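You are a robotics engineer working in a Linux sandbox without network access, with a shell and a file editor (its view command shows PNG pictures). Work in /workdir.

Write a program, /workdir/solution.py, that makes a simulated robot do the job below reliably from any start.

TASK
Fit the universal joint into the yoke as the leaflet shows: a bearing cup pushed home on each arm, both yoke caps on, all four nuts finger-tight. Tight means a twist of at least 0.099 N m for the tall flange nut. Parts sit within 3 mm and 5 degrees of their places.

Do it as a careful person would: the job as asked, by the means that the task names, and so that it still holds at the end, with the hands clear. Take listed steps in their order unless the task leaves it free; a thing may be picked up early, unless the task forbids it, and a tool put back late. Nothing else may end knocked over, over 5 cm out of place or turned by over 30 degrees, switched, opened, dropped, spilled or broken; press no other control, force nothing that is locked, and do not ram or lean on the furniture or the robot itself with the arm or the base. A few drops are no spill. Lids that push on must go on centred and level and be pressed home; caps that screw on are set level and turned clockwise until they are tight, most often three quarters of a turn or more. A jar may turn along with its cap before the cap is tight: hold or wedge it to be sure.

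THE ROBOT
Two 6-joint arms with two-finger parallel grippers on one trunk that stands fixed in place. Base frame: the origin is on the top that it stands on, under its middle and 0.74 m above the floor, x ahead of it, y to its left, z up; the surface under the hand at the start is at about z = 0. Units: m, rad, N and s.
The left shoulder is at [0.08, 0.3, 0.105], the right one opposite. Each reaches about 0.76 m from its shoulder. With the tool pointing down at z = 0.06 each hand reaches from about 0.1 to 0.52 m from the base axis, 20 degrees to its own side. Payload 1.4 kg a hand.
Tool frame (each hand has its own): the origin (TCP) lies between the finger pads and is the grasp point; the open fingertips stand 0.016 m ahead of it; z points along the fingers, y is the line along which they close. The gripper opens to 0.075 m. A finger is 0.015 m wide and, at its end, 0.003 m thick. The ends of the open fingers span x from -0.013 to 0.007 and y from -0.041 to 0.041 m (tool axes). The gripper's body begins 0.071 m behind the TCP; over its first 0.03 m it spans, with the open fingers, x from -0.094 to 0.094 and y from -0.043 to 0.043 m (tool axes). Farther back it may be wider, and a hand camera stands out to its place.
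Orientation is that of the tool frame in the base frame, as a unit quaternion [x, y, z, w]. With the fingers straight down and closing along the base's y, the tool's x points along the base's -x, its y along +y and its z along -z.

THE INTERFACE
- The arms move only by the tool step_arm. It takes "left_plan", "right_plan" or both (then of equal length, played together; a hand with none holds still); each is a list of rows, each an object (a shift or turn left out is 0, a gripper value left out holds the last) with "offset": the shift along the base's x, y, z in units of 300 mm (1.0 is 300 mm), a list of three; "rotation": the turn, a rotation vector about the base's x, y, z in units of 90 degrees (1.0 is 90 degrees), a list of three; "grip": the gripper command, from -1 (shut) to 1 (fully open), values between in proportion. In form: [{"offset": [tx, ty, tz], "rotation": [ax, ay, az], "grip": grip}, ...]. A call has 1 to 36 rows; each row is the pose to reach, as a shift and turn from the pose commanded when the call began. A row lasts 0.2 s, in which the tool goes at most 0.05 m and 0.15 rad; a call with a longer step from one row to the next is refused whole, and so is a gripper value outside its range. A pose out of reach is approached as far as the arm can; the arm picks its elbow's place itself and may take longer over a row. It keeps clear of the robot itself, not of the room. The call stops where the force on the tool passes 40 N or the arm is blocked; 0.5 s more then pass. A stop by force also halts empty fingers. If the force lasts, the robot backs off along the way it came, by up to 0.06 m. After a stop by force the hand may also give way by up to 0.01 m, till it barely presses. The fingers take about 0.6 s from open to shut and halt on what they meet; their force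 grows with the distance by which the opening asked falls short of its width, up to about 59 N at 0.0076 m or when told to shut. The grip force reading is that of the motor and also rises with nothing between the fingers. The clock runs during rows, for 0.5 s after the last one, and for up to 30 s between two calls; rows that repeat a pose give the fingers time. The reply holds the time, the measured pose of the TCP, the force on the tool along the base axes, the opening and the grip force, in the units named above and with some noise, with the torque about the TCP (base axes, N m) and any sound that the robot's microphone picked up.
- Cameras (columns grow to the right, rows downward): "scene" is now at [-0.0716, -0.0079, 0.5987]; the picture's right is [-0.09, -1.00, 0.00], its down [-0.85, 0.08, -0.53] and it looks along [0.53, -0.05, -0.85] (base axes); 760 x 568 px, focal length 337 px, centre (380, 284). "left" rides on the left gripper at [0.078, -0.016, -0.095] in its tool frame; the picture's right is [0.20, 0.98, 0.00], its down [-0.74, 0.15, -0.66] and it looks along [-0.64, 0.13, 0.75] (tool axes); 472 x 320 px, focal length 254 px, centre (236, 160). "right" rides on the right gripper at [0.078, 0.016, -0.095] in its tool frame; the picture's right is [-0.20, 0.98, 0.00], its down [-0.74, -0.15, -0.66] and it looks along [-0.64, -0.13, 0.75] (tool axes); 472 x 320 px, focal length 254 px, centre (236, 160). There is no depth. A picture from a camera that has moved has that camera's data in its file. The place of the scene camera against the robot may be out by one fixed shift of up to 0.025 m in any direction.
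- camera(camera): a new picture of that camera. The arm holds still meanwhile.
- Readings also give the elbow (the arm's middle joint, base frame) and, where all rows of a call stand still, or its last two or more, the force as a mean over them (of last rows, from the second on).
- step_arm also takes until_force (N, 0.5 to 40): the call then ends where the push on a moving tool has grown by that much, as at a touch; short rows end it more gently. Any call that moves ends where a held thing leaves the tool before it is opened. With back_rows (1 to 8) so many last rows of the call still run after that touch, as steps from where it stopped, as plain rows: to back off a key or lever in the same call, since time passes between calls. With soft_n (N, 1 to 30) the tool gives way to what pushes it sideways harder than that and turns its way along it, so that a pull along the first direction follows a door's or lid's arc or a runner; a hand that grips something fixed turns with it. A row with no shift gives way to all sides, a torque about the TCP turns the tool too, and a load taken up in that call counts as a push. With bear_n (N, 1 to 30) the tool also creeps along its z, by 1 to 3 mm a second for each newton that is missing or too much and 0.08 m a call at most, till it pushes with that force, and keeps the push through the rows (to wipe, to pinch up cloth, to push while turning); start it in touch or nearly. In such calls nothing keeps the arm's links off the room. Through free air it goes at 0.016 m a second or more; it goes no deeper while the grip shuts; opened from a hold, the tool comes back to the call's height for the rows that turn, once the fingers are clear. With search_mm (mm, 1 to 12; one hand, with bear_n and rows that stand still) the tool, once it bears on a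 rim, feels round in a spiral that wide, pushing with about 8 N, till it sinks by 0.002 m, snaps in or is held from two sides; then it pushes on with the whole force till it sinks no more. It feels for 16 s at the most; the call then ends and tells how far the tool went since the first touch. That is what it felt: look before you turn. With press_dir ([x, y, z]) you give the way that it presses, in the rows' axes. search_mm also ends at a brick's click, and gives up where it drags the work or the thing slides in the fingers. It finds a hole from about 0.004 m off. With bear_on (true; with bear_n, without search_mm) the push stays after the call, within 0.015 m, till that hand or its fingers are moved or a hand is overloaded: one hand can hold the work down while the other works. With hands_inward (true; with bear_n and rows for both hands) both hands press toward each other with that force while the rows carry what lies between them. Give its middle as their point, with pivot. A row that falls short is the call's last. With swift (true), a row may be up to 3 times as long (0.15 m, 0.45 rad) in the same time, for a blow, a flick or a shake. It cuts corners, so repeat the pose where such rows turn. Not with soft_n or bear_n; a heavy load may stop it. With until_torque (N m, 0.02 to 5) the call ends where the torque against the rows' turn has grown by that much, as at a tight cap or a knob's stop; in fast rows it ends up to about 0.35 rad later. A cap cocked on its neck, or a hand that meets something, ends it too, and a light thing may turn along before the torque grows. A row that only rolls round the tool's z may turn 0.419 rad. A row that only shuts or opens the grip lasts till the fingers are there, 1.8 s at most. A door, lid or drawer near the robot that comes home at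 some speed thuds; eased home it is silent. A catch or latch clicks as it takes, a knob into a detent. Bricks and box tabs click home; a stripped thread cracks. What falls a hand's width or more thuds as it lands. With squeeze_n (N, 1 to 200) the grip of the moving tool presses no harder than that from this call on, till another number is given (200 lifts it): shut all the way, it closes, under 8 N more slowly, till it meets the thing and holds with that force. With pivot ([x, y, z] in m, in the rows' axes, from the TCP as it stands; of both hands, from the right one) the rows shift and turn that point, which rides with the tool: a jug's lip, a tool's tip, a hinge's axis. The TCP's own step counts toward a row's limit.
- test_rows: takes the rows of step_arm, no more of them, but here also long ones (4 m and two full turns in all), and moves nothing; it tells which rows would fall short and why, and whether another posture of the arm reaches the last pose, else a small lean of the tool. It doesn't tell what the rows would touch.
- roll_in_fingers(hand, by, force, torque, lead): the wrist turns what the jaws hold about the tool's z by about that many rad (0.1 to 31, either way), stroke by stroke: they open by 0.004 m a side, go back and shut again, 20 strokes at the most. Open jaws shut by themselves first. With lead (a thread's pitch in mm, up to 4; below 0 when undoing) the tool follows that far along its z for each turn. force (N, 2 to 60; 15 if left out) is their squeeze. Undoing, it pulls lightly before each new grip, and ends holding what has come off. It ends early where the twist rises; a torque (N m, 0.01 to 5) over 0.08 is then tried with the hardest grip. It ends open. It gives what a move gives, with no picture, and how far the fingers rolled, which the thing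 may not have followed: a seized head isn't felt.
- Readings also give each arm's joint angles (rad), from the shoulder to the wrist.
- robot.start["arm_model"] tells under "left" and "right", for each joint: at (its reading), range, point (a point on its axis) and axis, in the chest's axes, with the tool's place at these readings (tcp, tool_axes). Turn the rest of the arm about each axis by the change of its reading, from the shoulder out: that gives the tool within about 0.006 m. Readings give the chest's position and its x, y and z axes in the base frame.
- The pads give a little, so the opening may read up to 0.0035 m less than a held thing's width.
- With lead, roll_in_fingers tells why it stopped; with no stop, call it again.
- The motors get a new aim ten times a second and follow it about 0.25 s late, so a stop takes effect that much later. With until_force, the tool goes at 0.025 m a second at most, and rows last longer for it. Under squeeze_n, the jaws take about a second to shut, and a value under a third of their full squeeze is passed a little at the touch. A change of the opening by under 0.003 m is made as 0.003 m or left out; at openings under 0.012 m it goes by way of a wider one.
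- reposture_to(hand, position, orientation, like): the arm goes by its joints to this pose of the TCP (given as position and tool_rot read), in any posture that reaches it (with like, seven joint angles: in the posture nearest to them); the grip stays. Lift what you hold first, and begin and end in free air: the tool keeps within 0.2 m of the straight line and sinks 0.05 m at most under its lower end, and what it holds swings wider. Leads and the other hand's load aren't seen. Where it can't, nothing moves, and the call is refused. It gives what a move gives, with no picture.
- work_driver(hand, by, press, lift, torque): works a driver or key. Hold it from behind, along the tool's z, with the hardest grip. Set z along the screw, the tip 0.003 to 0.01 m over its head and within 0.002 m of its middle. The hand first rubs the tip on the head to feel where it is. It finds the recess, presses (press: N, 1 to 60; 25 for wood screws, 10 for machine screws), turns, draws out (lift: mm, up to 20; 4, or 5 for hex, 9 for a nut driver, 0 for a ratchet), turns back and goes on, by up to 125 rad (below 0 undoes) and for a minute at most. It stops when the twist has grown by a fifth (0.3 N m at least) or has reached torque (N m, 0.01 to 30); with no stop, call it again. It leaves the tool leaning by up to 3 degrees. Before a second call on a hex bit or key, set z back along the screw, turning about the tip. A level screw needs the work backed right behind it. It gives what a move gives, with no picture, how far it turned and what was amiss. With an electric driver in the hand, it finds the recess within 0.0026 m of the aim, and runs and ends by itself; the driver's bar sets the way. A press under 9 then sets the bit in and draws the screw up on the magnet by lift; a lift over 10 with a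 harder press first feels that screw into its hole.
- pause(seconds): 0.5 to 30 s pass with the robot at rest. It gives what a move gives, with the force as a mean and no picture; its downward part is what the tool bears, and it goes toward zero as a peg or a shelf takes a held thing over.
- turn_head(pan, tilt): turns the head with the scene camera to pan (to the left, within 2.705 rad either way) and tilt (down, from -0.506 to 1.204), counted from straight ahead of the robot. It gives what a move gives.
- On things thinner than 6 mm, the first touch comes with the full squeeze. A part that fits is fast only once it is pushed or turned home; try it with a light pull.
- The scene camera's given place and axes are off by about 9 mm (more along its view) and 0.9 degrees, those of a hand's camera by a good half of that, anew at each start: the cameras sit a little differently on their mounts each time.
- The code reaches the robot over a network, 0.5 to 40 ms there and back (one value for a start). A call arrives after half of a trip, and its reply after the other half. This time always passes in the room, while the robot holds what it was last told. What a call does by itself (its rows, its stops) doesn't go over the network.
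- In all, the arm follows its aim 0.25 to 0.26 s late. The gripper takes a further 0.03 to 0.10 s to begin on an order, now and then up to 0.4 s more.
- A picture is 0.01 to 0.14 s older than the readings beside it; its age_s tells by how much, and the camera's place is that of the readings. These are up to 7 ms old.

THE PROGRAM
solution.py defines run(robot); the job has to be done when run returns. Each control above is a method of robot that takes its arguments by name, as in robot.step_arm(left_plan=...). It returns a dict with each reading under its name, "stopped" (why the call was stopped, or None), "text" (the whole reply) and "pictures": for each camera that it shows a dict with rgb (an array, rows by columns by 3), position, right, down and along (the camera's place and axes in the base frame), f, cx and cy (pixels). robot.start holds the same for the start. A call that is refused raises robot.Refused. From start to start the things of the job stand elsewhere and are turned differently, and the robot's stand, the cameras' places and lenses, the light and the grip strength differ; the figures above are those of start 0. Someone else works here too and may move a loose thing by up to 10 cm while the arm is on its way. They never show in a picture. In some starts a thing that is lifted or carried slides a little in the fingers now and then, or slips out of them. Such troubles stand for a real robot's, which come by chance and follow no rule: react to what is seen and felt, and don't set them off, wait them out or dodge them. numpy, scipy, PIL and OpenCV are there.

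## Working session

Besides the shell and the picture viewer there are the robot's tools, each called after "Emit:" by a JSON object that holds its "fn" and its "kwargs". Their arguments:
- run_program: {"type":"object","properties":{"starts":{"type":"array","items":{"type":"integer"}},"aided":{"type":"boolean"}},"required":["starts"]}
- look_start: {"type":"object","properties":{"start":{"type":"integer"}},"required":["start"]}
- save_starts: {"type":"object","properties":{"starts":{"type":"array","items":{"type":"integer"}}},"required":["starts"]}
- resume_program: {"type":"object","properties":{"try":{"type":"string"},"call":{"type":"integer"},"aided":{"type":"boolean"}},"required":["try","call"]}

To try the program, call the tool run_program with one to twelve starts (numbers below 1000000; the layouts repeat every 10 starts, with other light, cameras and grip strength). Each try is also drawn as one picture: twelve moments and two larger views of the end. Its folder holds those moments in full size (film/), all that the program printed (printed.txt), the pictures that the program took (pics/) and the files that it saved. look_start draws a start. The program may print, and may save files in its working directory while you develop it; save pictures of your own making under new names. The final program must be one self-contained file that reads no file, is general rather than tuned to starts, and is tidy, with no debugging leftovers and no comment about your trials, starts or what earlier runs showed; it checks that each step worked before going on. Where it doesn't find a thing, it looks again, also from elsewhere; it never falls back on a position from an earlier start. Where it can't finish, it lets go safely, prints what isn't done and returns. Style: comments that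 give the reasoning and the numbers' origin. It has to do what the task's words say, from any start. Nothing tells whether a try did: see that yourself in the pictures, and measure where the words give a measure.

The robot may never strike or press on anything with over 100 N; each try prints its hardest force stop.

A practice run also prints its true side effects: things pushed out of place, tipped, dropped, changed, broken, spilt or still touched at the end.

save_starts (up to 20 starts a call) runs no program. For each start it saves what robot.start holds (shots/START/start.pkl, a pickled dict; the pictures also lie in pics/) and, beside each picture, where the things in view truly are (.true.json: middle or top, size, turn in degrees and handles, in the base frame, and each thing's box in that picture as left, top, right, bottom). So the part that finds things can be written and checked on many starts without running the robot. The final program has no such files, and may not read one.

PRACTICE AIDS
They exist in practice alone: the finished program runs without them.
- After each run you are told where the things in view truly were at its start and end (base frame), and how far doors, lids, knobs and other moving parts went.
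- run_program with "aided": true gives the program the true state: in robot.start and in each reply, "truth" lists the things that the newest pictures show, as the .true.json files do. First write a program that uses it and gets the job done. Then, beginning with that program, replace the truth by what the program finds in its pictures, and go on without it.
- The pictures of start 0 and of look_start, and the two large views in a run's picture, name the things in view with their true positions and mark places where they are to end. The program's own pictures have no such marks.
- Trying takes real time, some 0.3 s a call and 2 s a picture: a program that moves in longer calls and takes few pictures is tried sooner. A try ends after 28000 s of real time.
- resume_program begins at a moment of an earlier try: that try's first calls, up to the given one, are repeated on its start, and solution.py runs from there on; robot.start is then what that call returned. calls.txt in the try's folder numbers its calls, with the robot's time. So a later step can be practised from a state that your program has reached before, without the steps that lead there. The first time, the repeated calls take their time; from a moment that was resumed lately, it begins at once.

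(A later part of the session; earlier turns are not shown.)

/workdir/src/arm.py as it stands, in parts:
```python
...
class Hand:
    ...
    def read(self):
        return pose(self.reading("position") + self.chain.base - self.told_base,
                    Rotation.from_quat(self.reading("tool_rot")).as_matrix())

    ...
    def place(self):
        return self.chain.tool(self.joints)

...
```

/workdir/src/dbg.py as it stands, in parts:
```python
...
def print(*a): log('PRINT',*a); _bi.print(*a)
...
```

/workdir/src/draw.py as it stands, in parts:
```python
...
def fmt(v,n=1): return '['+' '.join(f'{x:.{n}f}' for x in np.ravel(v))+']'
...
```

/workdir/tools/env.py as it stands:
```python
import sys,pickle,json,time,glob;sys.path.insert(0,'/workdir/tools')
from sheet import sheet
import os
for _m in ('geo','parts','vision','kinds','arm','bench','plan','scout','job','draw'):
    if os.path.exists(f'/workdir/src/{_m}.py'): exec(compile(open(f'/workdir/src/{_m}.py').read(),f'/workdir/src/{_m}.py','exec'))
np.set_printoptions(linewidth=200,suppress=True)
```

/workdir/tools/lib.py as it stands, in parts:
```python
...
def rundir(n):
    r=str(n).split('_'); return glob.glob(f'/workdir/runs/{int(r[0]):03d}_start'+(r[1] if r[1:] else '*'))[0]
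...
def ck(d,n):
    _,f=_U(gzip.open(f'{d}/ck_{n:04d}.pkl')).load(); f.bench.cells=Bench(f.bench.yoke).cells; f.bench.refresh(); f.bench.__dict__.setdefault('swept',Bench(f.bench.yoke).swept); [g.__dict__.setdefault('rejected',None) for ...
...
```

```bash
cd /workdir && cat src/scout.py src/bench.py | head -c 29500
```

```text
# ---------------------------------------------------------------- finding things

SEARCH_RADIUS = 0.55        # round the yoke; what lies farther off belongs to the next work place


class Scout:
    """Finds things: first from the head, then from close by with a hand's camera."""

    def __init__(self, robot):
        self.link = Link(robot)
        self.hands = [Hand(self.link, side) for side in ("right", "left")]
        self.busy = None            # the hand that is not parked
        self.errand = None          # that hand, and the pose it was last sent to
        self.held = None            # the part in it; its place is the part's pose in the tool's frame
        self.visits = []            # (point, camera's place) of the latest close pictures
        self.searched = []          # points that were searched from close by
        self.head_error, self.bench, self.room = np.eye(4), None, None

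    # ---- from the head

    def head_picture(self, pan):
        self.link.do("turn_head", pan=pan, tilt=1.1)
        return Picture(self.link.do("camera", camera="scene")["pictures"]["scene"])

    def survey(self):
        """Find the yoke, take it to stand level on the bench, and map what is round it."""
        start = self.link.now["pictures"]
        pictures = [Picture(start["scene"]), self.head_picture(0.6), self.head_picture(-0.9)]
        for picture in pictures + [Picture(start[hand.side]) for hand in self.hands]:
            seen = find_yoke(picture)
            if seen is not None:
                break
        else:
            raise Trouble("the yoke is nowhere to be seen")
        yoke = lying_at(seen[:3, 3] * [1, 1, 0], heading(seen[:3, 0]))
        if picture in pictures:
            self.head_error = inverse(picture.told) @ yoke @ inverse(seen) @ picture.told
        self.bench = Bench(yoke)
        self.room = Room(self.hands, self.bench)
        pictures = [self.levelled(picture) for picture in pictures]
        self.bench.find_leaflet(pictures, self.room.outline())
        self.bench.find_walls(pictures, self.room.outline())
        for picture in pictures[::-1]:
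            self.bench.chart(picture)
        for hand in self.hands:
            hand.home = self.room.waiting_posture(hand)
            if size(hand.home - hand.motors) > DEG:
                hand.run([hand.home] * 2)

    def levelled(self, picture):
        """A head picture with its camera put where the yoke shows it to be."""
        yoke, picture.camera = self.bench.yoke, picture.told @ self.head_error
        match = picture.fit(single(YOKE), yoke, yoke, belief([8, 8, 3], [0.2, 0.2, 1]), self.bench.assembly()[1:],
                            reaches=(8, 6, 4, 3, 2, 2))
        if match.share > 0.45:
            picture.camera = yoke @ inverse(match.place) @ picture.camera
        return picture

    def rescan(self, point):
        self.bench.chart(self.levelled(self.head_picture(float(np.clip(heading(point + 0.2 * EX), -1.2, 1.2)))))

    # ---- getting about

    def load(self):
        return self.held and (self.held.kind.shape, self.held.place)

    def carried(self, picture):
        return [(self.held.kind.shape, picture.tool @ self.held.place)] if self.held else []

    def park(self):
        if self.busy:
            self.room.travel(self.busy, self.busy.from_motors(self.busy.home), OPENING)
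        self.busy = None

    def go(self, hand, tool, width=None):
        if hand is not self.busy:
            self.park()
        self.busy, self.errand, hand.play = hand, (hand, tool), np.zeros(6)
        joints = hand.chain.solve(tool)
        if hand.margin(joints) < 0:
            raise Trouble("the place is out of reach")
        self.room.travel(hand, joints, width, self.load())

    def views(self, hand, point, *distances, without=None):
        """Poses to look at a point from, their costs, and where the camera is in each."""
        tools, costs = self.room.views(hand, point, *distances)
        eyes = (tools @ hand.mount)[:, :3, 3]
        costs += 3 * in_the_way(self.bench.assembly(without) + self.bench.leaflet, point, eyes, 0.002)
        way = np.abs(hand.chain.solve(tools) - hand.joints) @ [0.2, 0.1, 0.1, 0.1, 0.1, 0.15]
        return tools, costs + way + 0.5 * (hand is not self.busy) + 0.7 * (not hand.calibrated), eyes

    def calibrate(self, hand):
        """Sight the yoke from postures as unlike as may be, and fit the arm's errors to that."""
        yoke, tried, sightings, pictures = self.bench.yoke, [], [], []
        other = self.hands[hand is self.hands[0]]
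        while len(sightings) < 6 and len(tried) < 12:
            tools, costs, _ = self.views(hand, carry(yoke, 0.04 * EZ), (0.22, 0.26, 0.3))
            if not len(tools):
                break
            joints = hand.chain.solve(tools)
            if tried:
                apart = np.linalg.norm((joints[:, None] - tried) * [2, 1, 1, 1, 1, 0.3], axis=-1)
                costs = 0.4 * costs - apart.min(1)
            tried.append(joints[costs.argmin()])
            self.go(hand, tools[costs.argmin()], OPENING)
            picture = hand.look(mend_mount=len(tried) < 4)
            match = self.bench.sight(picture, yoke, rough=len(sightings) < 3)
            if match.share > 0.5:
                sightings.append((picture.motors, inverse(picture.camera) @ match.place))
                picture.camera = yoke @ inverse(sightings[-1][1])
                pictures.append(picture)
                misses = hand.calibrate(yoke, sightings, other if other.calibrated else None)
        if len(sightings) < 3 or np.median(misses) > 2 * MM:
            raise Trouble(f"the {hand.side} hand gets no clear sight of the yoke")
        hand.calibrated = True
        if not other.calibrated:
            other.chain.base = other.told_base + hand.chain.base - hand.told_base
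        for picture in pictures:
            self.bench.chart(picture)

    def look(self, hand):
        """A hand's picture, tied to the yoke where enough of that shows from close by. Wrong fits stay under 0.6."""
        picture, yoke = hand.look(), self.bench.yoke
        picture.tied = False
        if size(picture.camera[:3, 3] - yoke[:3, 3]) < 0.33:
            expected = picture.tool @ inverse(hand.chain.tool(hand.joints - hand.play)) @ yoke      # by the motors alone
            match = self.bench.sight(picture, expected, self.carried(picture))
            picture.tied = match.share > 0.62 and match.count > 40
            if picture.tied:
                hand.correct(picture, yoke, match.place)
        return picture

    def visit(self, point, without=None, across=None):
        """A close picture of a point from a side that is new, and across a direction; None if no hand gets there."""
        options = []
        for hand in self.hands:
            tools, costs, eyes = self.views(hand, point, without=without)
            for before, eye in self.visits:
                costs += 2 * (size(before - point) < 0.04) * np.exp(-((eyes - eye) ** 2).sum(1) / 0.1 ** 2)
            if across is not None:
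                costs += 3 * (unit(eyes - point) @ across) ** 2
            options += [Choice(cost, hand, place=tool) for cost, tool in zip(costs, tools)]
        best = cheapest(options)
        if best.hand and not best.hand.calibrated:
            self.calibrate(best.hand)
            return self.visit(point, without, across)
        self.visits.append((point, (best.place @ best.hand.mount)[:3, 3] if best.hand else point))
        if best.hand is None:
            return None
        self.go(best.hand, best.place, OPENING)
        return self.look(best.hand)

    # ---- searching

    def doubt(self, points, kind):
        """What speaks against looking at each point: its distance from the yoke, and earlier looks at it or over it."""
        away = np.linalg.norm(points[:, :2] - self.bench.yoke[:2, 3], axis=1)
        before = sum(np.exp(-((points - point)[:, :2] ** 2).sum(1) / 0.03 ** 2) for point in self.searched)
        before = before + 0.7 * self.bench.swept[kind][self.bench.index(points)]
        beside_robot = np.min([segment_distance(points, a, b) - radius for a, b, radius in self.room.frame(self.hands[0])], axis=0)
        return np.where((away < SEARCH_RADIUS) & (beside_robot > 0), 1.5 * away + before, np.inf)

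    def find(self, kind, hint):
        """A loose part of this kind. Each look goes to the likeliest lead; the head looks now and then, as things may be moved."""
        bench = self.bench
        for attempt in range(60):
            if bench.known(kind):
                return min(bench.known(kind), key=lambda thing: size(thing.place[:3, 3] - hint))
            if attempt == 30:
                self.forget(bench.yoke[:3, 3], SEARCH_RADIUS)
            if attempt % 4 == 2:
                self.rescan(hint)
            points, costs = (np.array(column) for column in zip(*bench.glimpses(kind), *bench.hiding_places(kind, hint)))
            self.inspect(points[np.argmin(costs + self.doubt(points, kind))], kind, 0.004 * attempt)
        raise DeadEnd(f"no {kind.name} is to be found")

    def inspect(self, point, kind, allowance=0.0):
        """Chart a close picture and name the blob that is nearest to the point. If that is not the part, try elsewhere in it.

        A nut has few edges and gets little merit. It is sought last, when any small blob of metal is likely to be one.
        """
        self.searched.append(point)
        try:
            bench, picture = self.bench, self.visit(point)
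        except Trouble as trouble:
            return print(f"Looking for a {kind.name}: {trouble}.")
        if picture is None:
            return
        bench.chart(picture)
        blobs = [blob for blob in bench.blobs() if size((blob[0] - point)[:2]) < 0.04]
        middle, labels = min(blobs, key=lambda blob: size(blob[0] - point), default=(point, STAIN))
        bench.enter(bench.identify(picture, middle, kind, allowance + 0.2 * (kind is NUTS and np.any(labels != STAIN))))
        if not bench.known(kind):
            spots = [(score, spot) for score, spot in bench.sweep(picture, kind) if np.isfinite(self.doubt(spot[None], kind)[0])]
            if spots:
                bench.enter(bench.identify(picture, max(spots, key=lambda entry: entry[0])[1]))
        if not bench.known(kind):
            shown = bench.sample(picture, ~picture.cover(picture.fingers() + bench.assembly() + bench.leaflet, 0.01))
            bench.swept[kind] += shown * bench.near(picture.camera[:3, 3], 0.22)

    def forget(self, point, radius):
        self.searched = [other for other in self.searched if size((other - point)[:2]) > radius]
        self.bench.forget(point, radius)


# ---------------------------------------------------------------- the bench

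CELL = 0.004
MAP_CORNER, MAP_CELLS = np.array([-0.5, -1.0]), (350, 500)      # all that the arms can reach
UNSEEN, GREEN, WOOD, PLATE, DARK, LIGHT, STAIN = range(7)       # the last three: a blob, of metal or not
AXIS = pose(AXIS_HEIGHT * MM * EZ)


def opened(mask, pixels):
    """The mask without what is narrower than so many pixels."""
    return cv2.morphologyEx(mask.astype(np.uint8), cv2.MORPH_OPEN, np.ones((pixels, pixels), np.uint8)) > 0


def grown(mask, pixels):
    return cv2.dilate(mask.astype(np.uint8), np.ones((2 * pixels + 1,) * 2, np.uint8)) > 0


def distance_from(mask):
    """Each cell's distance from the marked ones, below 0 among them."""
    outside, inside = (cv2.distanceTransform(m.astype(np.uint8), cv2.DIST_L2, 5) for m in (~mask, mask))
    return np.clip(outside - inside, -500, 500) * CELL


def nearest_value(values, known):
    """For each cell, the value of the nearest known one."""
    return values[tuple(ndimage.distance_transform_edt(~known, return_distances=False, return_indices=True))]


def column_distance(beside, above):
    return np.hypot(np.maximum(beside, 0), np.maximum(above, 0)) + np.minimum(np.maximum(beside, above), 0)


def settled(place, before):
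    """A part that has slid and turned on the bench to about this place has kept its height and its tilt."""
    step = gap(before, place)
    return nudged(before, step * [1, 1, 0, 0, 0, 1])


class Thing:
    def __init__(self, kind, place):
        self.kind, self.place = kind, place


class Bench:
    """What stands and lies round the robot, as the pictures have shown it.

    All places count from the yoke as the scene camera first showed it; each hand is tied to that.
    """

    def __init__(self, yoke):
        self.yoke, self.leaflet = yoke, []
        self.fitted, self.loose = [], []        # things in the yoke, and those that were seen from close by
        self.firm = []                          # fitted things that have no play left: they are marks, like the yoke
        self.cells = np.dstack([*(np.indices(MAP_CELLS) * CELL + MAP_CORNER[:, None, None]),
                                np.full(MAP_CELLS, BOARD_TOP * MM)])
        self.labels = np.full(MAP_CELLS, UNSEEN, np.uint8)
        self.top, self.walls = np.ones(MAP_CELLS, bool), np.zeros(MAP_CELLS, bool)
        self.swept = {kind: np.zeros(MAP_CELLS, np.uint8) for kind in KINDS}       # how often it was sought there in vain
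        self.layers = []

    def index(self, points):
        return tuple(np.clip(((points[..., :2] - MAP_CORNER) / CELL + 0.5).astype(int), 0, np.array(MAP_CELLS) - 1).T)

    def near(self, point, radius):
        return np.linalg.norm(self.cells[..., :2] - point[:2], axis=-1) < radius

    def assembly(self, without=None):
        return [(YOKE, self.yoke)] + [(thing.kind.shape, thing.place) for thing in self.fitted if thing is not without]

    def sample(self, picture, image):
        """An image's value at each cell; 0 where the cell is out of view or seen too flatly."""
        offsets = self.cells - picture.camera[:3, 3]
        values = cv2.remap(image.astype(np.uint8), picture.project(self.cells).astype(np.float32), None, cv2.INTER_NEAREST)
        return values * (np.linalg.norm(offsets, axis=-1) < -2.6 * offsets[..., 2]) * (offsets @ picture.camera[:3, 2] > 0.02)

    # ---- tall things

    def gather(self, pictures, test, hidden, robot):
        """For each cell: 1 where a test of its pixel holds, -1 where it does not, 0 where no picture shows it."""
        found = np.zeros(MAP_CELLS, np.uint8)
        for picture in pictures:
            values = self.sample(picture, (1 + test(picture)) * ~picture.cover(hidden, 0.012, robot))
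            found = np.where(found > 0, found, values)
        return np.array([0, -1, 1], np.float32)[found]

    def find_leaflet(self, pictures, robot):
        """Its foot is a straight edge, 420 mm long, that faces the yoke and has bench past both ends."""
        bare = self.gather(pictures, lambda picture: picture.map("ground") > -0.2, self.assembly(), robot)
        around, best = self.cells[..., :2] - self.yoke[:2, 3], 0.5
        away, window = np.linalg.norm(around, axis=-1), np.dstack(np.indices((131, 131)) - 65) * CELL / MM
        for yaw in np.arange(-180, 0, 2) * DEG:
            u, v = np.moveaxis(window @ turn(yaw * EZ)[:2, :2], 2, 0)
            zones = [(abs(u) < 205) & (abs(v - 14) < 12), (abs(u) < 205) & (abs(v + 14) < 12),
                     (abs(abs(u) - 228) < 14) & (abs(v - 10) < 8)]
            kernel = sum(share * zone / zone.sum() for share, zone in zip((-0.4, 0.3, 0.3), zones))
            scores = cv2.filter2D(bare, -1, kernel) * (away < 0.42) * (around @ turn(yaw * EZ)[:2, 1] > 0.7 * away)
            if scores.max() > best:
                best, foot = scores.max(), self.cells[np.unravel_index(scores.argmax(), MAP_CELLS)] * [1, 1, 0]
                self.leaflet = [(LEAFLET, lying_at(foot, yaw) @ pose(-LEAFLET.corners[:, 1].min() * EY))]

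    def find_walls(self, pictures, robot):
        """Whatever else is wide and pale is taken to be tall. The floor is browner than the walls."""
        def is_pale(picture):
            tint = cv2.blur(picture.tint, (7, 7))
            return (np.abs(tint[..., 0] - 0.08) < 0.115) & (tint[..., 1] < -0.12) & (picture.light > 0.45)

        green = opened(self.gather(pictures, lambda picture: picture.like("green") > 0.5, self.leaflet, robot) > 0, 8)
        outline = cv2.convexHull(cv2.findNonZero(green.astype(np.uint8)))
        self.top = cv2.fillConvexPoly(np.zeros(MAP_CELLS, np.uint8), outline, 1) > 0
        pale = self.gather(pictures, is_pale, self.assembly() + self.leaflet, robot)
        beyond = nearest_value(pale, (pale != 0) & ~grown(self.top, 5)) > 0
        self.walls = opened(np.where(self.top, pale > 0, beyond), 16)
        self.refresh()

    # ---- low things

    def chart(self, picture):
        """Enter what a picture shows: bare bench, and blobs small enough to be a part."""
        grounds = np.array([picture.like("green", 1.3), picture.like("wood"), picture.like("blue")])
        labels = (GREEN + grounds.argmax(0)).astype(np.uint8)
        # Bright metal mirrors the colour it lies on, but it stands out from the light around it.
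        pixels_a_mm = picture.f * MM / picture.camera[2, 3]
        usual = cv2.medianBlur(np.clip(picture.light * 80, 0, 255).astype(np.uint8), 2 * int(20 * pixels_a_mm) + 1) / 80
        odd = (grounds.max(0) < 0.3) | (picture.light < 0.3) | (np.abs(picture.light - usual) > 0.3 * usual + 0.05)
        stroke = max(2, int(2.5 * pixels_a_mm))
        odd = ~opened(~opened(odd, 2), stroke)
        upper = Shape()
        upper.pieces = YOKE.pieces[1:]      # a part may lie on the plate
        hidden = picture.cover([(upper, self.yoke)] + self.assembly()[1:], 0.002) | picture.cover(self.leaflet, 0.006)
        known = picture.cover([(thing.kind.shape, thing.place) for thing in self.loose], 0.006)
        cut = picture.cover(picture.fingers(), 0.002)
        cut[:2], cut[-2:], cut[:, :2], cut[:, -2:] = True, True, True, True
        count, blobs, boxes, middles = cv2.connectedComponentsWithStats(
            opened(odd & ~hidden & ~known & ~cut, stroke + 1).astype(np.uint8))
        depths = carry(inverse(picture.camera), picture.on_level(middles, 0.008))[:, 2]
        unsure = boxes[:, 2:4].max(1) * depths / picture.f > 0.11      # the spider is the widest part, 77 mm
        unsure[blobs[grown(cut, 2)]], unsure[0] = True, False
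        # From close by even a nut shows some 20 square mm of plain grey; from afar its colour runs with the bench's.
        grey = np.bincount(blobs.ravel(), (picture.like("grey") > 0.5).ravel()) * (depths / picture.f) ** 2
        metal = (grey > 10 * MM * MM) | (depths > 0.35)
        labels[blobs > 0] = np.where(metal[blobs], np.where(picture.light < 0.75, DARK, LIGHT), STAIN)[blobs > 0]
        labels[hidden | known | cut | grown(unsure[blobs], stroke)] = UNSEEN
        seen = self.sample(picture, labels)
        self.labels = np.where(seen > 0, seen, self.labels)
        self.refresh()

    def clear_round(self, thing):
        """From now on the thing's own shape stands for it, and for its blob."""
        close = self.near(thing.place[:3, 3], thing.kind.shape.reach + 0.03)
        close[close] = thing.kind.shape.distance(carry(inverse(thing.place), self.cells[close])) < 0.02
        self.labels[close] = nearest_value(self.labels, np.isin(self.labels, (GREEN, WOOD, PLATE)))[close]
        self.refresh()

    def enter(self, thing):
        if thing:
            self.loose = [other for other in self.loose if size((other.place - thing.place)[:3, 3]) > 0.012] + [thing]
            self.clear_round(thing)

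    def known(self, kind):
        return [thing for thing in self.loose if thing.kind is kind]

    def forget(self, point, radius):
        """What lies there is no longer known; the board is taken to be where it was."""
        self.labels[self.near(point, radius) & (self.labels != WOOD)] = UNSEEN
        for counts in self.swept.values():
            counts[self.near(point, radius)] = 0
        dropped = [thing for thing in self.loose if size((thing.place[:3, 3] - point)[:2]) < radius + thing.kind.shape.reach]
        for thing in dropped:
            self.labels[self.near(thing.place[:3, 3], thing.kind.shape.reach)] = UNSEEN
            self.loose.remove(thing)
        self.refresh()

    def hiding_places(self, kind, hint):
        """Points where a part may lie without a blob, and what speaks against each.

        The likeliest are those that no picture has shown, and for a cup the board, which it mirrors.
        """
        likely = opened((self.labels == UNSEEN) | ((self.labels == WOOD) & (kind is CUPS)), 4)
        points = self.cells[::4, ::4][(self.top & ~self.walls)[::4, ::4]]
        for shape, place in self.assembly() + self.leaflet:
            points = points[shape.distance(carry(inverse(place), points + 0.004 * EZ)) > 0.006]
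        return zip(points, np.where(likely[self.index(points)], 1.3, 2.5) + 2 * np.linalg.norm(points - hint, axis=1))

    def refresh(self):
        """Distances from the walls, from the board, and from where a part does or may lie (27 mm at most)."""
        low = opened(self.labels == UNSEEN, 3) | (self.labels >= DARK)
        self.layers = [(distance_from(self.walls) - 0.015, 9.0), (distance_from(low), 0.027),
                       (distance_from(opened(self.labels == WOOD, 4)), BOARD_TOP * MM)]

    def footing(self, picture, shape, place):
        """A part's pose moved along the line of sight to the height of what shows round its foot."""
        ray, lowest = (place - picture.camera)[:3, 3], carry(place, shape.corners)[:, 2].min()
        moved = {top: pose(ray * (top * MM - lowest) / ray[2]) @ place for top in (0, BOARD_TOP, PLATE_TOP)}
        if (np.abs((inverse(self.yoke) @ moved[PLATE_TOP])[:2, 3]) < YOKE.pieces[0][0].max(0)[:2] + MM).all():
            return moved[PLATE_TOP]
        ring = circle([*moved[BOARD_TOP][:2, 3], BOARD_TOP * MM], EZ, shape.reach + MM, 48)
        x, y = picture.project(ring[picture.visible(ring, self.assembly() + [(shape, moved[BOARD_TOP])])]).astype(int).T
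        return moved[BOARD_TOP if picture.like("wood")[y, x].sum() > picture.like("green")[y, x].sum() else 0]

    def blobs(self):
        """Each blob's middle, and the labels of its cells."""
        count, blobs = cv2.connectedComponents(grown((self.labels >= DARK) & self.top, 1).astype(np.uint8))
        for k in range(1, count):
            cells = (blobs == k) & (self.labels >= DARK)
            if cells.sum() >= 4:
                yield self.cells[cells].mean(0), self.labels[cells]

    def glimpses(self, kind):
        """Each blob's middle, and how unlike that kind of part it is in size and shade."""
        for middle, labels in self.blobs():
            light = np.mean(labels == LIGHT)
            shade = light if kind is CAPS else max(0.0, 1 - 4 * light)
            if (labels == STAIN).all():
                shade = 0.3 if kind is CUPS else 1.6        # a cup may mirror the board all over
            yield middle, abs(math.log(len(labels) * CELL ** 2 / kind.area)) + 1.5 * shade

    def locate(self, picture, kind, place, radius, tilts=(), spread=20, tries=1):
        """The merit and the match of a loose part that shows within so many metres of a pose.

        Along the line of sight it may be off by the spread (mm). With a merit above 1 the part is there.
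        A large part counts for more, as its edges are less likely to fit by chance.
        """
        pieces, others, ray = single(kind.shape), self.assembly(), (place - picture.camera)[:3, 3]
        turns = [angle * DEG * EZ for angle in (-4, 0, 4)] + list(tilts)
        places = [nudged(place, np.r_[unit(ray) * depth * MM, vector]) for depth in (-4, 0, 4) for vector in turns]
        firmness, results = belief([spread, spread, 2.5], [10, 10, 5] if len(tilts) else [0.7, 0.7, 5]), [(0.0, None)]
        for _, start in picture.search(pieces, places, 2 + int(radius * picture.f / size(ray)), others, alone=True)[:tries]:
            match = picture.fit(pieces, start, pose(place[:3, 3], start[:3, :3]), firmness, others)
            score = picture.slide(picture.template(pieces, match.place, others, alone=True), 0)[0]
            if match.count > 30:
                results.append((match.share + score + 0.11 * math.log(kind.area / NUTS.area), match))
        return max(results, key=lambda result: result[0])

    def sweep(self, picture, kind):
        """Scores and points where a close picture looks like this kind of part, blob or no blob; the best of each tile."""
        bare, others = picture.seen_from(picture.camera), [(thing.kind.shape, thing.place) for thing in self.loose]
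        taken = picture.cover(self.assembly() + self.leaflet + others, 0.002)
        for pixel in grid(range(40, picture.extent[0], 80), range(40, picture.extent[1], 80)):
            foot = picture.on_level(pixel, 0.01) - 0.006 * EZ
            if size(foot - picture.camera[:3, 3]) < 0.33:
                places = [lying_at(foot, yaw) @ rest for rest, period in kind.rests for yaw in np.arange(0, period, 15 * DEG)]
                for score, place in bare.search(single(kind.shape), places, 40, alone=True)[:1]:
                    x, y = picture.project(place[:3, 3]).astype(int)
                    if picture.visible(place[None, :3, 3])[0] and not taken[y, x]:
                        yield score, place[:3, 3]

    def identify(self, picture, point, sought=None, allowance=0.0):
        """The part that a close picture shows at about this point, or None. It may lean on something.

        One of the kind sought may fall short in merit by the allowance. A cap needs more: the board's edge is much like one.
        """
        pixel, guesses = picture.project(point), []
        radius = int(0.022 * picture.f / size(point - picture.camera[:3, 3]))
        for kind in (kind for kind in KINDS if sum(thing.kind is kind for thing in self.fitted) < kind.count):
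            found = []
            for rest, period in kind.looks:
                foot = picture.on_level(pixel, rest[2, 3] + 0.004) - rest[2, 3] * EZ     # between bench and board
                places = [lying_at(foot, yaw) @ rest for yaw in np.arange(0, period, 10 * DEG)]
                found += picture.search(single(kind.shape), places, radius, self.assembly(), alone=True)[:2]
            for _, start in sorted(found, key=lambda entry: -entry[0])[:4]:
                start = self.footing(picture, kind.shape, start)
                merit, match = self.locate(picture, kind, start, 0.003)
                if match and YOKE.distance(carry(inverse(self.yoke), match.place[None, :3, 3]))[0] > 3 * MM:    # no bolt head
                    # A part that is half hidden, or a lying nut, is a few lines that many things have.
                    merit -= 0.5 * np.mean(~picture.visible(carry(start, kind.shape.corners), self.assembly()))
                    merit -= 0.1 * (kind is NUTS and abs(start[2, 2]) < 0.5)
                    guesses.append((merit, kind, settled(match.place, start)))
        merit, kind, place = max(guesses, key=lambda guess: guess[0], default=(0, None, None))
        if 0.6 < merit < 1.25:
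            tilts = np.vstack([circle((0, 0, 0), EZ, angle * DEG, 8) for angle in (20, 40)])
            leaning, match = self.locate(picture, kind, place, 0.006, tilts)
            if leaning > max(merit, 1) + 0.2:
                merit, place = leaning, self.footing(picture, kind.shape, match.place)
        return Thing(kind, place) if merit > 1 + 0.25 * (kind is CAPS) - allowance * (kind is sought) else None

    def sight(self, picture, expected, carried=(), rough=False):
        """The yoke as a hand's picture shows it. The hand is off by a few mm; if rough, by up to 6 degrees and 20 mm."""
        pieces = single(YOKE) + [(thing.kind.shape, inverse(self.yoke) @ thing.place) for thing in self.firm]
        others = [(thing.kind.shape, thing.place) for thing in self.fitted if thing not in self.firm] + list(carried)
        depths, angles, pixels, firmness, reaches = (((-20, -10, 0, 10, 20), (-6, 0, 6), 70, belief(20, 4), (10, 8, 6, 4, 3, 2, 2))
                                                     if rough else ((-4, 0, 4), (0,), 16, belief(3, 0.5), (3, 3, 2, 2)))
        places = [pose(picture.camera[:3, 2] * depth * MM) @ expected @ spin(angle * DEG * EZ) for depth in depths for angle in angles]
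        starts = [start for _, start in picture.search(pieces, places, pixels, others, level=False)[:3 if rough else 2]]
        return max((picture.fit(pieces, start, expected, firmness, others, reaches) for start in starts or [expected]),
                   key=lambda match: match.share)

    # ---- room

    def distance(self, points, without=None):
        """How far each point is from the bench and from all on it. What is known less well counts as nearer."""
        room, cells = points[:, 2].copy(), self.index(points)
        for beside, top in self.layers:
            room = np.minimum(room, column_distance(beside[cells], points[:, 2] - top))
        solids = [(*solid, 0.0) for solid in self.assembly(without)] + [(*solid, 0.008) for solid in self.leaflet]
        for thing in self.loose:
            if thing is not without:
                solids.append((thing.kind.shape, thing.place, 0.002))
            if thing.kind is CUPS and thing.place[2, 3] > 0.019:
                solids.append((CRADLE, lying_at(thing.place[:3, 3], heading(thing.place[:3, 0])), 0.0))
        for shape, place, doubt in solids:
            near = np.flatnonzero(np.linalg.norm(points - place[:3, 3], axis=1) - s
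```

```bash
cd /workdir && cat src/scout.py src/bench.py | tail -c +29400
```

```text
 doubt in solids:
            near = np.flatnonzero(np.linalg.norm(points - place[:3, 3], axis=1) - shape.reach - doubt < np.minimum(room, 0.09))
            room[near] = np.minimum(room[near], shape.distance(carry(inverse(place), points[near])) - doubt)
        return room


def find_yoke(picture):
    """The best match of the yoke round any yellow blob (its rest for the spider), or None."""
    _, _, boxes, middles = cv2.connectedComponentsWithStats((picture.like("yellow", 1.3) > 0.4).astype(np.uint8))
    found = []
    for middle in middles[1:][boxes[1:, 4] > 30]:
        point = picture.on_level(middle, (AXIS_HEIGHT - 12) * MM) * [1, 1, 0]
        if size(point) < 0.6:
            found += picture.search(single(YOKE), [lying_at(point, yaw * DEG) for yaw in range(-180, 0, 6)], 8)[:1]
    score, start = max(found, key=lambda entry: entry[0], default=(0, None))
    if score < 0.12:
        return None
    return picture.fit(single(YOKE), start, start, belief([20, 20, 15], [0.5, 0.5, 10]), reaches=(4, 3, 3, 2, 2)).place
```

```bash
cd /workdir && cat src/plan.py
```

```text
# ---------------------------------------------------------------- room to move

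class Room:
    """The arms among the things. One works at a time, while the other waits."""

    def __init__(self, hands, bench):
        self.hands, self.bench = hands, bench
        self.failures = []      # (hand, tool pose) where something went wrong
        self.chance = np.random.default_rng(0)
        self.stoppages = []     # the balls of an arm where a move of it was stopped

    def frame(self, hand):
        """The robot's standing parts as rods (end, end, radius): the mast with its foot, and the arms' feet.

        They are 5 to 10 mm fuller than they look, since the arm's own control ends a move about there.
        """
        middle = hand.chain.base - hand.told_base
        rods = [(middle, (0, 0, -10), (0, 0, 30), 62), (middle, (-4, 0, 40), (-4, 0, 83), 47), (middle, (0, 0, 104), (-160, 0, 560), 28)]
        for foot in (middle + one.told_base for one in self.hands):
            rods += [(foot, (6, -76, 42), (6, 76, 42), 43), (foot, (0, 0, 60), (0, 0, 105), 50)]
        return [(origin + np.array(a) * MM, origin + np.array(b) * MM, radius * MM) for origin, a, b, radius in rods]

    def parked(self, hand):
        """The other arm as rods. It may be 5 degrees off its readings, so they grow fuller toward its hand."""
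        other = self.hands[hand is self.hands[0]]
        (_, shoulder, elbow, end, wrist, _), axes, tool = other.chain.hinges(other.from_motors(other.home))
        corner = elbow + 0.17 * (end - elbow) - 0.2 * np.cross(axes[2], end - elbow)
        body, tips, camera = carry(tool, [(-0.044, 0, -0.07), (0, 0, -0.01), other.mount[:3, 3]])
        return [(shoulder, elbow, 0.072), (corner, end, 0.09), (wrist, wrist - 0.083 * axes[4], 0.08),
                (end, body, 0.1), (body, tips, 0.11), (body, camera, 0.07)]

    def outline(self):
        """Balls that cover the robot in a picture, with a berth for what is not known of its pose."""
        balls = [(centre, radius + 0.025) for a, b, radius in self.frame(self.hands[0]) if b[2] < 0.2 for centre in np.linspace(a, b, 3)]
        for hand in self.hands:
            (centres,), radii = hand.balls(hand.joints)
            balls += zip(centres, radii + 0.04)
        return balls

    def clearance(self, hand, joints, width, load=None, without=None):
        """For each posture: the least distance of the arm, its fingers and a load (shape, pose in the hand)."""
        hinges, _, tools = hand.chain.hinges(np.reshape(joints, (-1, 6)))
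        centres, radii = hand.balls(joints, width)
        skin = finger_points(width)
        if load:
            skin = np.vstack([skin, carry(load[1], load[0].corners[::1 + len(load[0].corners) // 60])])
        points = np.concatenate([carry_each(tools, skin), centres], 1)
        radii = np.r_[np.zeros(len(skin)), radii]
        room = self.bench.distance(points.reshape(-1, 3), without).reshape(points.shape[:2]) - radii
        some = np.r_[0:len(skin):5, len(skin):len(radii) - 4]       # not the upper arm, which starts in its own foot
        own = [segment_distance(points[:, some], a, b) - radius - radii[some] for a, b, radius in self.frame(hand) + self.parked(hand)]
        some, shoulder, elbow = some[:-7], hinges[:, 1, None], hinges[:, 2, None]
        own += [segment_distance(points[:, some], shoulder, end) - radius - radii[some] for end, radius in ((shoulder, 0.053), (elbow, 0.038))]
        own += [np.linalg.norm(centres - stopped, axis=-1).max(1, keepdims=True) - 0.02 for stopped in self.stoppages]
        return np.min([room.min(1)] + [distance.min(1) for distance in own], axis=0)

    def waiting_posture(self, hand):
        """A hand waits out of the other's way, and so far from all things that it comes and goes without brushing them."""
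        turns = grid(np.arange(-20, 60, 10) * np.sign(hand.chain.base[1]), (0, -12, -24), (0, -12, -24), [0], [0], [0]) * DEG
        ways = hand.motors + np.linspace(0, 1, 8)[:, None, None] * turns
        clear, margin = self.clearance(hand, ways, OPENING).reshape(8, -1), hand.margin(ways)
        free = (clear.min(0) >= np.minimum(clear[0], 0.02)) & (margin[-1] >= np.minimum(margin[0], 0.15))
        away = np.linalg.norm((hand.chain.tool(ways[-1]) - self.bench.yoke)[:, :2, 3], axis=1)
        merits = np.minimum(away, 0.33) + 3 * np.minimum(clear[-1], 0.04) - 0.05 * np.linalg.norm(turns, axis=1)
        return ways[-1, np.where(free, merits, -np.inf).argmax()]

    def risk(self, hand, tools, widths, without=None, thorough=True):
        """What speaks against each tool pose: 1 for a berth of 1.2 mm; infinite where it can't be taken."""
        joints = hand.chain.solve(tools)
        margin, widths = hand.margin(joints), np.broadcast_to(widths, np.shape(tools)[:-2])
        risk = np.where(margin > LIMIT_BERTH, 0.05 / np.maximum(margin, LIMIT_BERTH), np.inf)
        risk += 4 * (joints[..., 0] * np.sign(hand.chain.base[1]) < -105 * DEG)     # the way there leads past the mast
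        for width in np.unique(widths) if thorough else ():
            some = np.isfinite(risk) & (widths == width)
            if some.any():
                chunks = np.array_split(joints[some], 1 + some.sum() // 500)
                clear = np.concatenate([self.clearance(hand, chunk, width, without=without) for chunk in chunks])
                risk[some] += np.where(clear > 0.4 * MM, 1.2 * MM / np.maximum(clear, 0.4 * MM), np.inf)
        for failed, place in self.failures if thorough else ():
            apart = np.linalg.norm((np.asarray(tools) - place)[..., :3, :] * [0.06, 0.06, 0.06, 1], axis=(-1, -2))
            risk += 1.5 * (failed is hand) * np.exp(-(apart / 0.04) ** 2)
        return risk

    def route(self, hand, goal, width, load, berth):
        """Postures close together, and their clearances, from where the hand is to the goal; or None.

        The shortest way through random postures near the straight one and above it. A leg is only checked
        once a way uses it; if it is blocked, legs that pass near that spot become dearer. Near the two ends
        the way need not be clearer than they are.
        """
        start, chance = hand.joints, self.chance
        ends = hand.chain.tool(np.array([start, goal]))[:, :3, 3]
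        ends_clear = self.clearance(hand, [start, goal], width, load)

        def spare(joints):
            clear = self.clearance(hand, joints, width, load)
            away = np.linalg.norm(hand.chain.tool(joints)[:, None, :3, 3] - ends, axis=-1)
            return clear, clear - np.minimum(berth, (ends_clear - MM + 7 * min(berth, 0.016) * away).min(1))

        def marked(joints):
            return np.c_[joints * [0.2, 0.15, 0.12, 0.08, 0.08, 0.05], hand.chain.tool(joints)[:, :3, 3]]

        shares = np.clip(chance.uniform(-0.5, 1.5, (400, 1)), 0, 1)
        noise = chance.normal(size=(400, 6)) * [0.15, 0.35, 0.35, 0.3, 0.1, 0.15] * chance.uniform(0.1, 1.3, (400, 1))
        noise[::2, 1:3] = -1.5 * np.abs(noise[::2, 1:3])        # shoulder back and elbow open: both lift the hand
        raised = hand.chain.solve([pose(z * EZ) @ hand.chain.tool(end) for end in (start, goal) for z in (0.02, 0.05, 0.09)])
        nodes = np.vstack([raised[np.isfinite(raised).all(1)], start + shares * (goal - start) + noise])
        nodes = hand.from_motors(np.clip(hand.to_motors(nodes), *(hand.chain.limits + [[0.07], [-0.07]])))
        nodes = np.vstack([start, goal, nodes[spare(nodes)[1] > 0][:140]])
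        marks = marked(nodes)
        lengths = np.linalg.norm(marks[:, None] - marks, axis=-1)
        costs, legs = lengths * (1 + 0.5 * lengths) + 0.08, {}
        for _ in range(150):
            total, before = dijkstra(costs, indices=1, return_predecessors=True)
            if not np.isfinite(total[0]):
                break
            a, way = 0, []
            while a != 1:
                b = before[a]
                if (a, b) not in legs:
                    joints = np.linspace(nodes[a], nodes[b], 2 + int(lengths[a, b] / 0.008))[1:]
                    clear, room = spare(joints)
                    if room.min() < 0:
                        passing = segment_distance(marked(joints)[room.argmin()], marks[:, None], marks)
                        costs += (costs > 0) * 0.15 * np.exp(-(passing / 0.04) ** 2)
                        costs[a, b] = costs[b, a] = 0       # no leg
                        break
                    legs[a, b] = joints, clear
                way.append(legs[a, b])
                a = b
            else:
                return tuple(np.concatenate(column) for column in zip(*way))
        return None

    def way(self, hand, goal, width, load):
        berth = 0.016 if hand.calibrated else 0.04
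        for share in (1, 0.5, 0.25):
            way = self.route(hand, goal, width, load, share * berth)
            if way:
                return way
        raise Trouble("there is no clear way")

    def follow(self, hand, joints, clear):
        """Go along a way, slowly where things are near. After a stop, go back some 60 mm of it."""
        places, rows, last = hand.chain.tool(joints), [], hand.place
        for k in range(len(joints) - 1):
            step, pace = gap(last, places[k + 1]), np.clip(clear[max(k - 3, 0):k + 5].min(), 0.012, 0.042)
            if size(step[:3]) > pace or size(step[3:]) > 0.138:
                rows.append(joints[k])
                last = places[k]
        ending = hand.run(rows + [joints[-1]] * 2)
        if ending:
            self.stoppages.append(hand.balls(hand.joints)[0])
            reached = np.linalg.norm(joints - hand.joints, axis=1).argmin()
            hand.run(list(joints[reached::-3][:5]))
            raise Trouble(ending)

    def travel(self, hand, goal, width=None, load=None):
        """Go to a posture round all that is in the way. The fingers go to the width as soon as they have room for it."""
        def room_for_fingers(joints):
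            return np.min([self.clearance(hand, joints, one) for one in np.linspace(hand.width, width, 5)], axis=0)

        if width is not None and abs(width - hand.width) > 2 * MM:
            if room_for_fingers(hand.joints)[0] < 5 * MM:
                joints, clear = self.way(hand, goal, hand.width, None)
                count = 1 + np.minimum(room_for_fingers(joints), 0.008).argmax()
                self.follow(hand, joints[:count], clear[:count])
            hand.open_to(width)
        self.follow(hand, *self.way(hand, goal, hand.width, load))

    def views(self, hand, point, distances=(0.17, 0.21, 0.26)):
        """Tool poses whose camera has the point in the clear part of its picture, over the fingers; and costs.

        Near and steep views are best: in a flat one, things hide each other and seem to lie farther off.
        """
        ray = hand.mount[:3, :3] @ unit([0, -math.tan(16 * DEG), 1])
        options = grid(np.arange(0, 360, 20) * DEG, np.arange(-15, 46, 15) * DEG, np.arange(-40, 41, 20) * DEG, distances)
        axes = np.array([hanging(yaw, pitch) @ turn(lean * EX) for yaw, pitch, lean, _ in options])
        tools = np.array([pose(point - R @ (hand.mount[:3, 3] + ray * d), R) for R, d in zip(axes, options[:, 3])])
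        costs = self.risk(hand, tools, OPENING, thorough=False) + 8 * (options[:, 3] - distances[0]) + 4 * (1 + (axes @ ray)[:, 2]) ** 2
        index = np.flatnonzero(np.isfinite(costs))
        if len(index):
            spare = self.clearance(hand, hand.chain.solve(tools[index]), OPENING) - (0.008 if hand.calibrated else 0.03)
            costs[index] += np.where(spare > 0, 0.006 / np.maximum(spare, 1e-4), np.inf)
        return tools[np.isfinite(costs)], costs[np.isfinite(costs)]


# ---------------------------------------------------------------- choosing grasps

HOVER = pose(0.035 * EZ)        # from this far up a part is approached, and so far it is lifted
STOP_COST = 2.5                 # of putting a part down to take it anew
SHOVE = 0.06                    # how far a part is pushed along the bench when it lies too close to something
DEAD_COST = 25                  # of a stop from which no way goes on
SPARE, SLACK = 0.014, 0.006     # how much wider than a part the fingers open on the bench, and in the yoke


class Goal:
    """A place in the yoke. The part comes in against the way out, which is given in the seat's frame.

    Distances along it (mm): at lead the part is still free, within catch it stays when let go, and
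    the hand lets go at one of the shorts. On the way in it sways by so many mm along the seat's axes.
    """

    def __init__(self, name, kind, seat, way_out, lead, catch, shorts, sway):
        self.name, self.kind, self.seat, self.way_out = name, kind, seat, np.array(way_out, float)
        self.lead, self.catch, self.shorts, self.sway = lead * MM, catch * MM, np.array(shorts) * MM, np.array(sway) * MM
        self.thing, self.pushes, self.done = None, 0, False     # the part in this place, once there is one
        self.rejected = None        # a part that lies wrongly in it, and is to be taken out

    def spare(self, thing):
        return SLACK if thing and thing is self.rejected else SPARE


class Choice:
    """A hand, its pose in the part's frame, and where the part is then: a pose, or a distance short of the seat."""

    def __init__(self, cost, hand=None, grasp=None, width=None, place=None, short=None):
        self.cost, self.hand, self.grasp, self.width, self.place, self.short = cost, hand, grasp, width, place, short


def cheapest(choices):
    return min(choices, key=lambda choice: choice.cost, default=Choice(np.inf))


class Planner:
    """The least risky way of a part to its seat: straight, or by stops on the bench where it is taken anew.

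    Stops hand a part over to the other arm, turn it round, or turn it over.
    """

    def __init__(self, room, goal, seat):
        self.room, self.goal, self.kind, self.seat = room, goal, goal.kind, seat
        self.direct = {hand: self.seat_risks(hand, self.kind.grasps).min((0, 2)) for hand in room.hands}
        self.stops, self.ahead = None, self.direct      # for each hand and grasp, the cost still to come

    def risks(self, hand, grasps, place, moves, spare, **options):
        """Risks by move (a level one, of the part at this place), by grasp and by the part's symmetry."""
        holds = place @ self.kind.symmetries @ grasps.poses[:, None]
        lowest = np.min(holds[..., 2, :] @ np.c_[finger_points(0), np.ones(2 * len(FINGER_SKIN))].T, axis=-1)
        slant = np.abs(holds[..., 2, 1])
        some = (holds[..., 2, 2] < -0.45) & (slant < 0.55) & (lowest > MM + slant * grasps.widths[:, None] / 2)
        widths = np.minimum(grasps.widths + spare, OPENING)[np.nonzero(some)[0]]
        table = np.full((len(moves),) + some.shape, np.inf, np.float32)
        table[:, some] = self.room.risk(hand, np.array(moves)[:, None] @ holds[some], widths, **options)
        return table + 2.5 * slant.astype(np.float32) + grasps.costs[:, None].astype(np.float32) / 2

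    def seat_risks(self, hand, grasps):
        """A cup that the camera sees square from the side shows its distance only to 4 mm: too roughly to go on its arm."""
        goal, out = self.goal, self.seat[:3, :3] @ self.goal.way_out
        risks = self.risks(hand, grasps, self.seat, [pose(out * d) for d in (*goal.shorts, goal.lead)], SLACK, without=goal.rejected)
        on_the_way = np.maximum.accumulate(risks[::-1])[:0:-1]
        side_on = np.exp(-(grasps.poses[:, :1, :3] @ SIGHT / 0.25) ** 2) * (self.kind is CUPS)
        return on_the_way + 0.04 * goal.shorts[:, None, None] / MM + 5 * side_on + 0.4 * (not hand.calibrated)

    def bench_risks(self, hand, grasps, place, without=None):
        """The yoke and what is in it may overhang the fingers' way down, and hide the part from the hand's camera."""
        heights = np.linspace(0, HOVER[2, 3], 4 if size((place - self.seat)[:2, 3]) < 0.12 else 2)
        risks = self.risks(hand, grasps, place, [pose(z * EZ) for z in heights], self.goal.spare(without), without=without).max(0)
        some = np.isfinite(risks)
        eyes = (place @ self.kind.symmetries @ grasps.poses[:, None] @ hand.mount)[some][:, :3, 3]
        risks[some] += 3 * in_the_way(self.room.bench.assembly(), place[:3, 3], eyes, 0.004)
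        return risks

    def pick(self, thing, place=None):
        """The grasp to begin with, for a part where it lies or at another place."""
        def best(hand):
            costs = risks[hand] + self.ahead[hand][:, None] + 0.4 * (not hand.calibrated)
            g, s = np.unravel_index(costs.argmin(), costs.shape)
            return Choice(costs[g, s], hand, self.kind.symmetries[s] @ grasps.poses[g], grasps.widths[g])

        grasps, place = self.kind.grasps, thing.place if place is None else place
        risks = {hand: self.bench_risks(hand, grasps, place, thing) for hand in self.room.hands}
        if cheapest(map(best, self.room.hands)).cost > STOP_COST + 2:
            self.consider_stops()
        return cheapest(map(best, self.room.hands))

    def shove(self, thing, best):
        """A push along the bench after which a part is easier to take, if there is one that beats the best grasp."""
        room, corners, middle = self.room, carry(thing.place, self.kind.shape.corners), thing.place[:3, 3]
        ground, skins, lanes = corners[:, 2].min(), carry_each(SHOVES, finger_points(0)), []
        for way in circle((0, 0, 0), EZ, SHOVE, 24, arc=(-7.5, 352.5)):
            swept = np.maximum(corners, (-9, -9, ground + 0.005)) + np.linspace(0.2, 1, 6)[:, None, None] * way
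            if room.bench.distance(swept.reshape(-1, 3), thing).min() > MM:
                nearer = unit(way) @ unit(self.seat[:3, 3] - middle)
                lanes.append((STOP_COST + self.pick(thing, pose(way) @ thing.place).cost - 0.5 * nearer, way))
        for afterwards, way in sorted(lanes, key=lambda lane: lane[0]):
            if afterwards + 0.3 > best.cost:
                break
            # The tips start 4 mm up, and the foremost point of the fingers 6 mm behind the part.
            ahead = np.where(skins[..., 2] < corners[:, 2].max() - ground, skins @ unit(way), 0).max(1)
            back = ahead[ahead < 0.016, None] + 0.006 - ((corners - middle) @ unit(way)).min()
            tools = SHOVES[ahead < 0.016]
            tools[:, :3, 3] += np.r_[middle[:2], ground + 0.004] - back * unit(way)
            for hand in room.hands:
                risks = room.risk(hand, tools, 0.0) + 50 * (back[:, 0] - back.min()) + 1 + tools[:, 2, 2] + 0.4 * (not hand.calibrated)
                some = np.argsort(risks)[:60]
                later = room.risk(hand, np.array([HOVER, pose(way / 2), pose(way)])[:, None] @ tools[some], 0.0, thing).max(0)
                best = cheapest([best] + [Choice(afterwards + cost, hand, place=tool, short=way)
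                                          for cost, tool in zip((risks[some] + later) / 2, tools[some])])
        return best

    def consider_stops(self):
        """Clear spots near the yoke, with each rest and yaw; then the cost to come, over up to three stops."""
        if self.stops is not None:
            return
        bench, grasps = self.room.bench, self.kind.grasps
        spots = bench.cells[::12, ::12][(distance_from(bench.labels != GREEN) > self.kind.shape.reach + 0.022)[::12, ::12]]
        spots = spots[np.argsort(np.linalg.norm(spots - bench.yoke[:3, 3], axis=1))][:36] * [1, 1, 0]
        self.stops = [(rest, np.array([lying_at(spot, yaw) for spot in spots for yaw in np.arange(0, period, 30 * DEG)]))
                      for rest, period in self.kind.rests if len(spots)]
        if not self.stops:
            return
        tables = {hand: [self.stop_risks(hand, grasps.tilted(tilt)) + 4 * abs(tilt) for tilt in self.kind.tilts]
                  for hand in self.room.hands}
        for _ in range(3):
            self.onward = np.min([(tables[hand][0] + self.ahead[hand]).min(1) for hand in tables], axis=0) + STOP_COST
            self.ahead = {hand: np.minimum(self.direct[hand], (np.min(tables[hand], 0) + self.onward[:, None]).min(0))
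                          for hand in tables}

    def stop_risks(self, hand, grasps):
        """By stop and grasp, for reach alone."""
        return np.concatenate([self.risks(hand, grasps, rest, moves, SPARE, thorough=False).min(2) + 0.3
                               for rest, moves in self.stops])

    def put(self, hand, grasp, width, aside):
        """Where to bring a part that is held: to its seat, or to a stop. Aside: to a stop in any case."""
        held = Grasps([(grasp, round(width, 3), 0.0)])
        risks = self.seat_risks(hand, held)[:, 0]
        short, s = np.unravel_index(risks.argmin(), risks.shape)
        best = Choice(np.inf if aside else risks[short, s], hand, place=self.kind.symmetries[s], short=self.goal.shorts[short])
        if best.cost > STOP_COST + 1.5:
            self.consider_stops()
        if not self.stops:
            return best
        places = np.concatenate([moves @ rest for rest, moves in self.stops])
        hopes = np.array([self.stop_risks(hand, held.tilted(tilt))[:, 0] + 4 * abs(tilt) for tilt in self.kind.tilts])
        hopes += np.minimum(self.onward, DEAD_COST)
        for tried, index in enumerate(np.argsort(hopes, axis=None)[:150]):     # now with all that stands near
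            t, k = np.unravel_index(index, hopes.shape)
            if hopes[t, k] > best.cost - 0.5 - 0.05 * tried:
                break
            tilt = spin(self.kind.tilts[t] * grasp[:3, 1])
            risks = self.bench_risks(hand, held.tilted(self.kind.tilts[t]), places[k])[0] + 4 * abs(self.kind.tilts[t]) + STOP_COST
            if risks.min() < best.cost:
                cost = risks.min() + min(self.pick(Thing(self.kind, places[k])).cost, DEAD_COST)
                best = cheapest([best, Choice(cost, hand, place=places[k] @ self.kind.symmetries[risks.argmin()] @ tilt)])
        return best
```

```bash
cd /workdir && cat > v/t90.py <<'E'
exec(open('/workdir/tools/lib.py').read())
d=rundir('47_53')
print(sorted(int(f[-8:-4]) for f in glob.glob(d+'/ck_*.pkl'))[-60:])
for n in (240,269):
    try: f=ck(d,n)
    except Exception as e: print(n,e); continue
    print(n,[(t.kind.name,fmt(t.place[:3,3]*1e3,1),fmt(t.place[:3,:3].ravel(),2)) for t in f.bench.loose])
E
python3 v/t90.py; grep "PRINT\|> achieve" runs/047_start53/log.txt | head -50
```

```text
[6, 54, 72, 76, 88, 108, 118, 121, 139, 156, 166, 170, 175, 177, 194, 215, 226, 230, 240, 242, 245, 247, 249, 251, 253, 255, 257, 259, 261, 263, 265, 267, 269]
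240 [('nut', '[380.1 -197.8 6.5]', '[0.99 0.11 0.00 -0.11 0.99 0.00 0.00 0.00 1.00]'), ('nut', '[284.5 -467.1 6.5]', '[0.93 -0.37 0.00 0.37 0.93 0.00 0.00 0.00 1.00]'), ('cap', '[298.5 -100.1 9.5]', '[0.90 -0.43 0.00 0.43 0.90 0.00 0.00 0.00 1.00]'), ('nut', '[525.7 -337.6 6.5]', '[0.70 -0.71 0.00 0.71 0.70 0.00 0.00 0.00 1.00]'), ('cup', '[424.1 -416.4 21.3]', '[0.73 -0.69 0.00 0.69 0.73 0.00 0.00 0.00 1.00]')]
269 [('nut', '[380.1 -197.8 6.5]', '[0.99 0.11 0.00 -0.11 0.99 0.00 0.00 0.00 1.00]'), ('nut', '[284.5 -467.1 6.5]', '[0.93 -0.37 0.00 0.37 0.93 0.00 0.00 0.00 1.00]'), ('cap', '[298.5 -100.1 9.5]', '[0.90 -0.43 0.00 0.43 0.90 0.00 0.00 0.00 1.00]'), ('nut', '[525.7 -337.6 6.5]', '[0.70 -0.71 0.00 0.71 0.70 0.00 0.00 0.00 1.00]'), ('cup', '[425.2 -417.2 21.3]', '[0.72 -0.70 0.00 0.70 0.72 0.00 0.00 0.00 1.00]')]
[6] > achieve the spider t=10.2 real=20
[76] > achieve the cup of the first saddle t=199.5 real=348
[121] > achieve the cup of the second saddle t=277.4 real=477
[170] > achieve the cup of the first free arm t=370.6 real=657
[230] > achieve the cup of the second free arm t=487.1 real=875
[240] PRINT Working on the cup of the second free arm: there is no way to take the cup.
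[242] PRINT Working on the cup of the second free arm: there is no way to take the cup.
[245] PRINT Working on the cup of the second free arm: there is no way to take the cup.
[247] PRINT Working on the cup of the second free arm: there is no way to take the cup.
[249] PRINT Working on the cup of the second free arm: there is no way to take the cup.
[251] PRINT Working on the cup of the second free arm: there is no way to take the cup.
[253] PRINT Working on the cup of the second free arm: there is no way to take the cup.
[255] PRINT Working on the cup of the second free arm: there is no way to take the cup.
[257] PRINT Working on the cup of the second free arm: there is no way to take the cup.
[259] PRINT Working on the cup of the second free arm: there is no way to take the cup.
[261] PRINT Working on the cup of the second free arm: there is no way to take the cup.
[263] PRINT Working on the cup of the second free arm: there is no way to take the cup.
[265] PRINT Working on the cup of the second free arm: there is no way to take the cup.
[267] PRINT Working on the cup of the second free arm: there is no way to take the cup.
[269] PRINT Working on the cup of the second free arm: there is no way to take the cup.
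[271] PRINT Working on the cup of the second free arm: there is no way to take the cup.
[271] PRINT Stopped: the cup of the second free arm takes too many steps.
[272] PRINT Not done: the cup of the second free arm, the first cap, the second cap, the first nut, the second nut, the third nut, the fourth nut.
```

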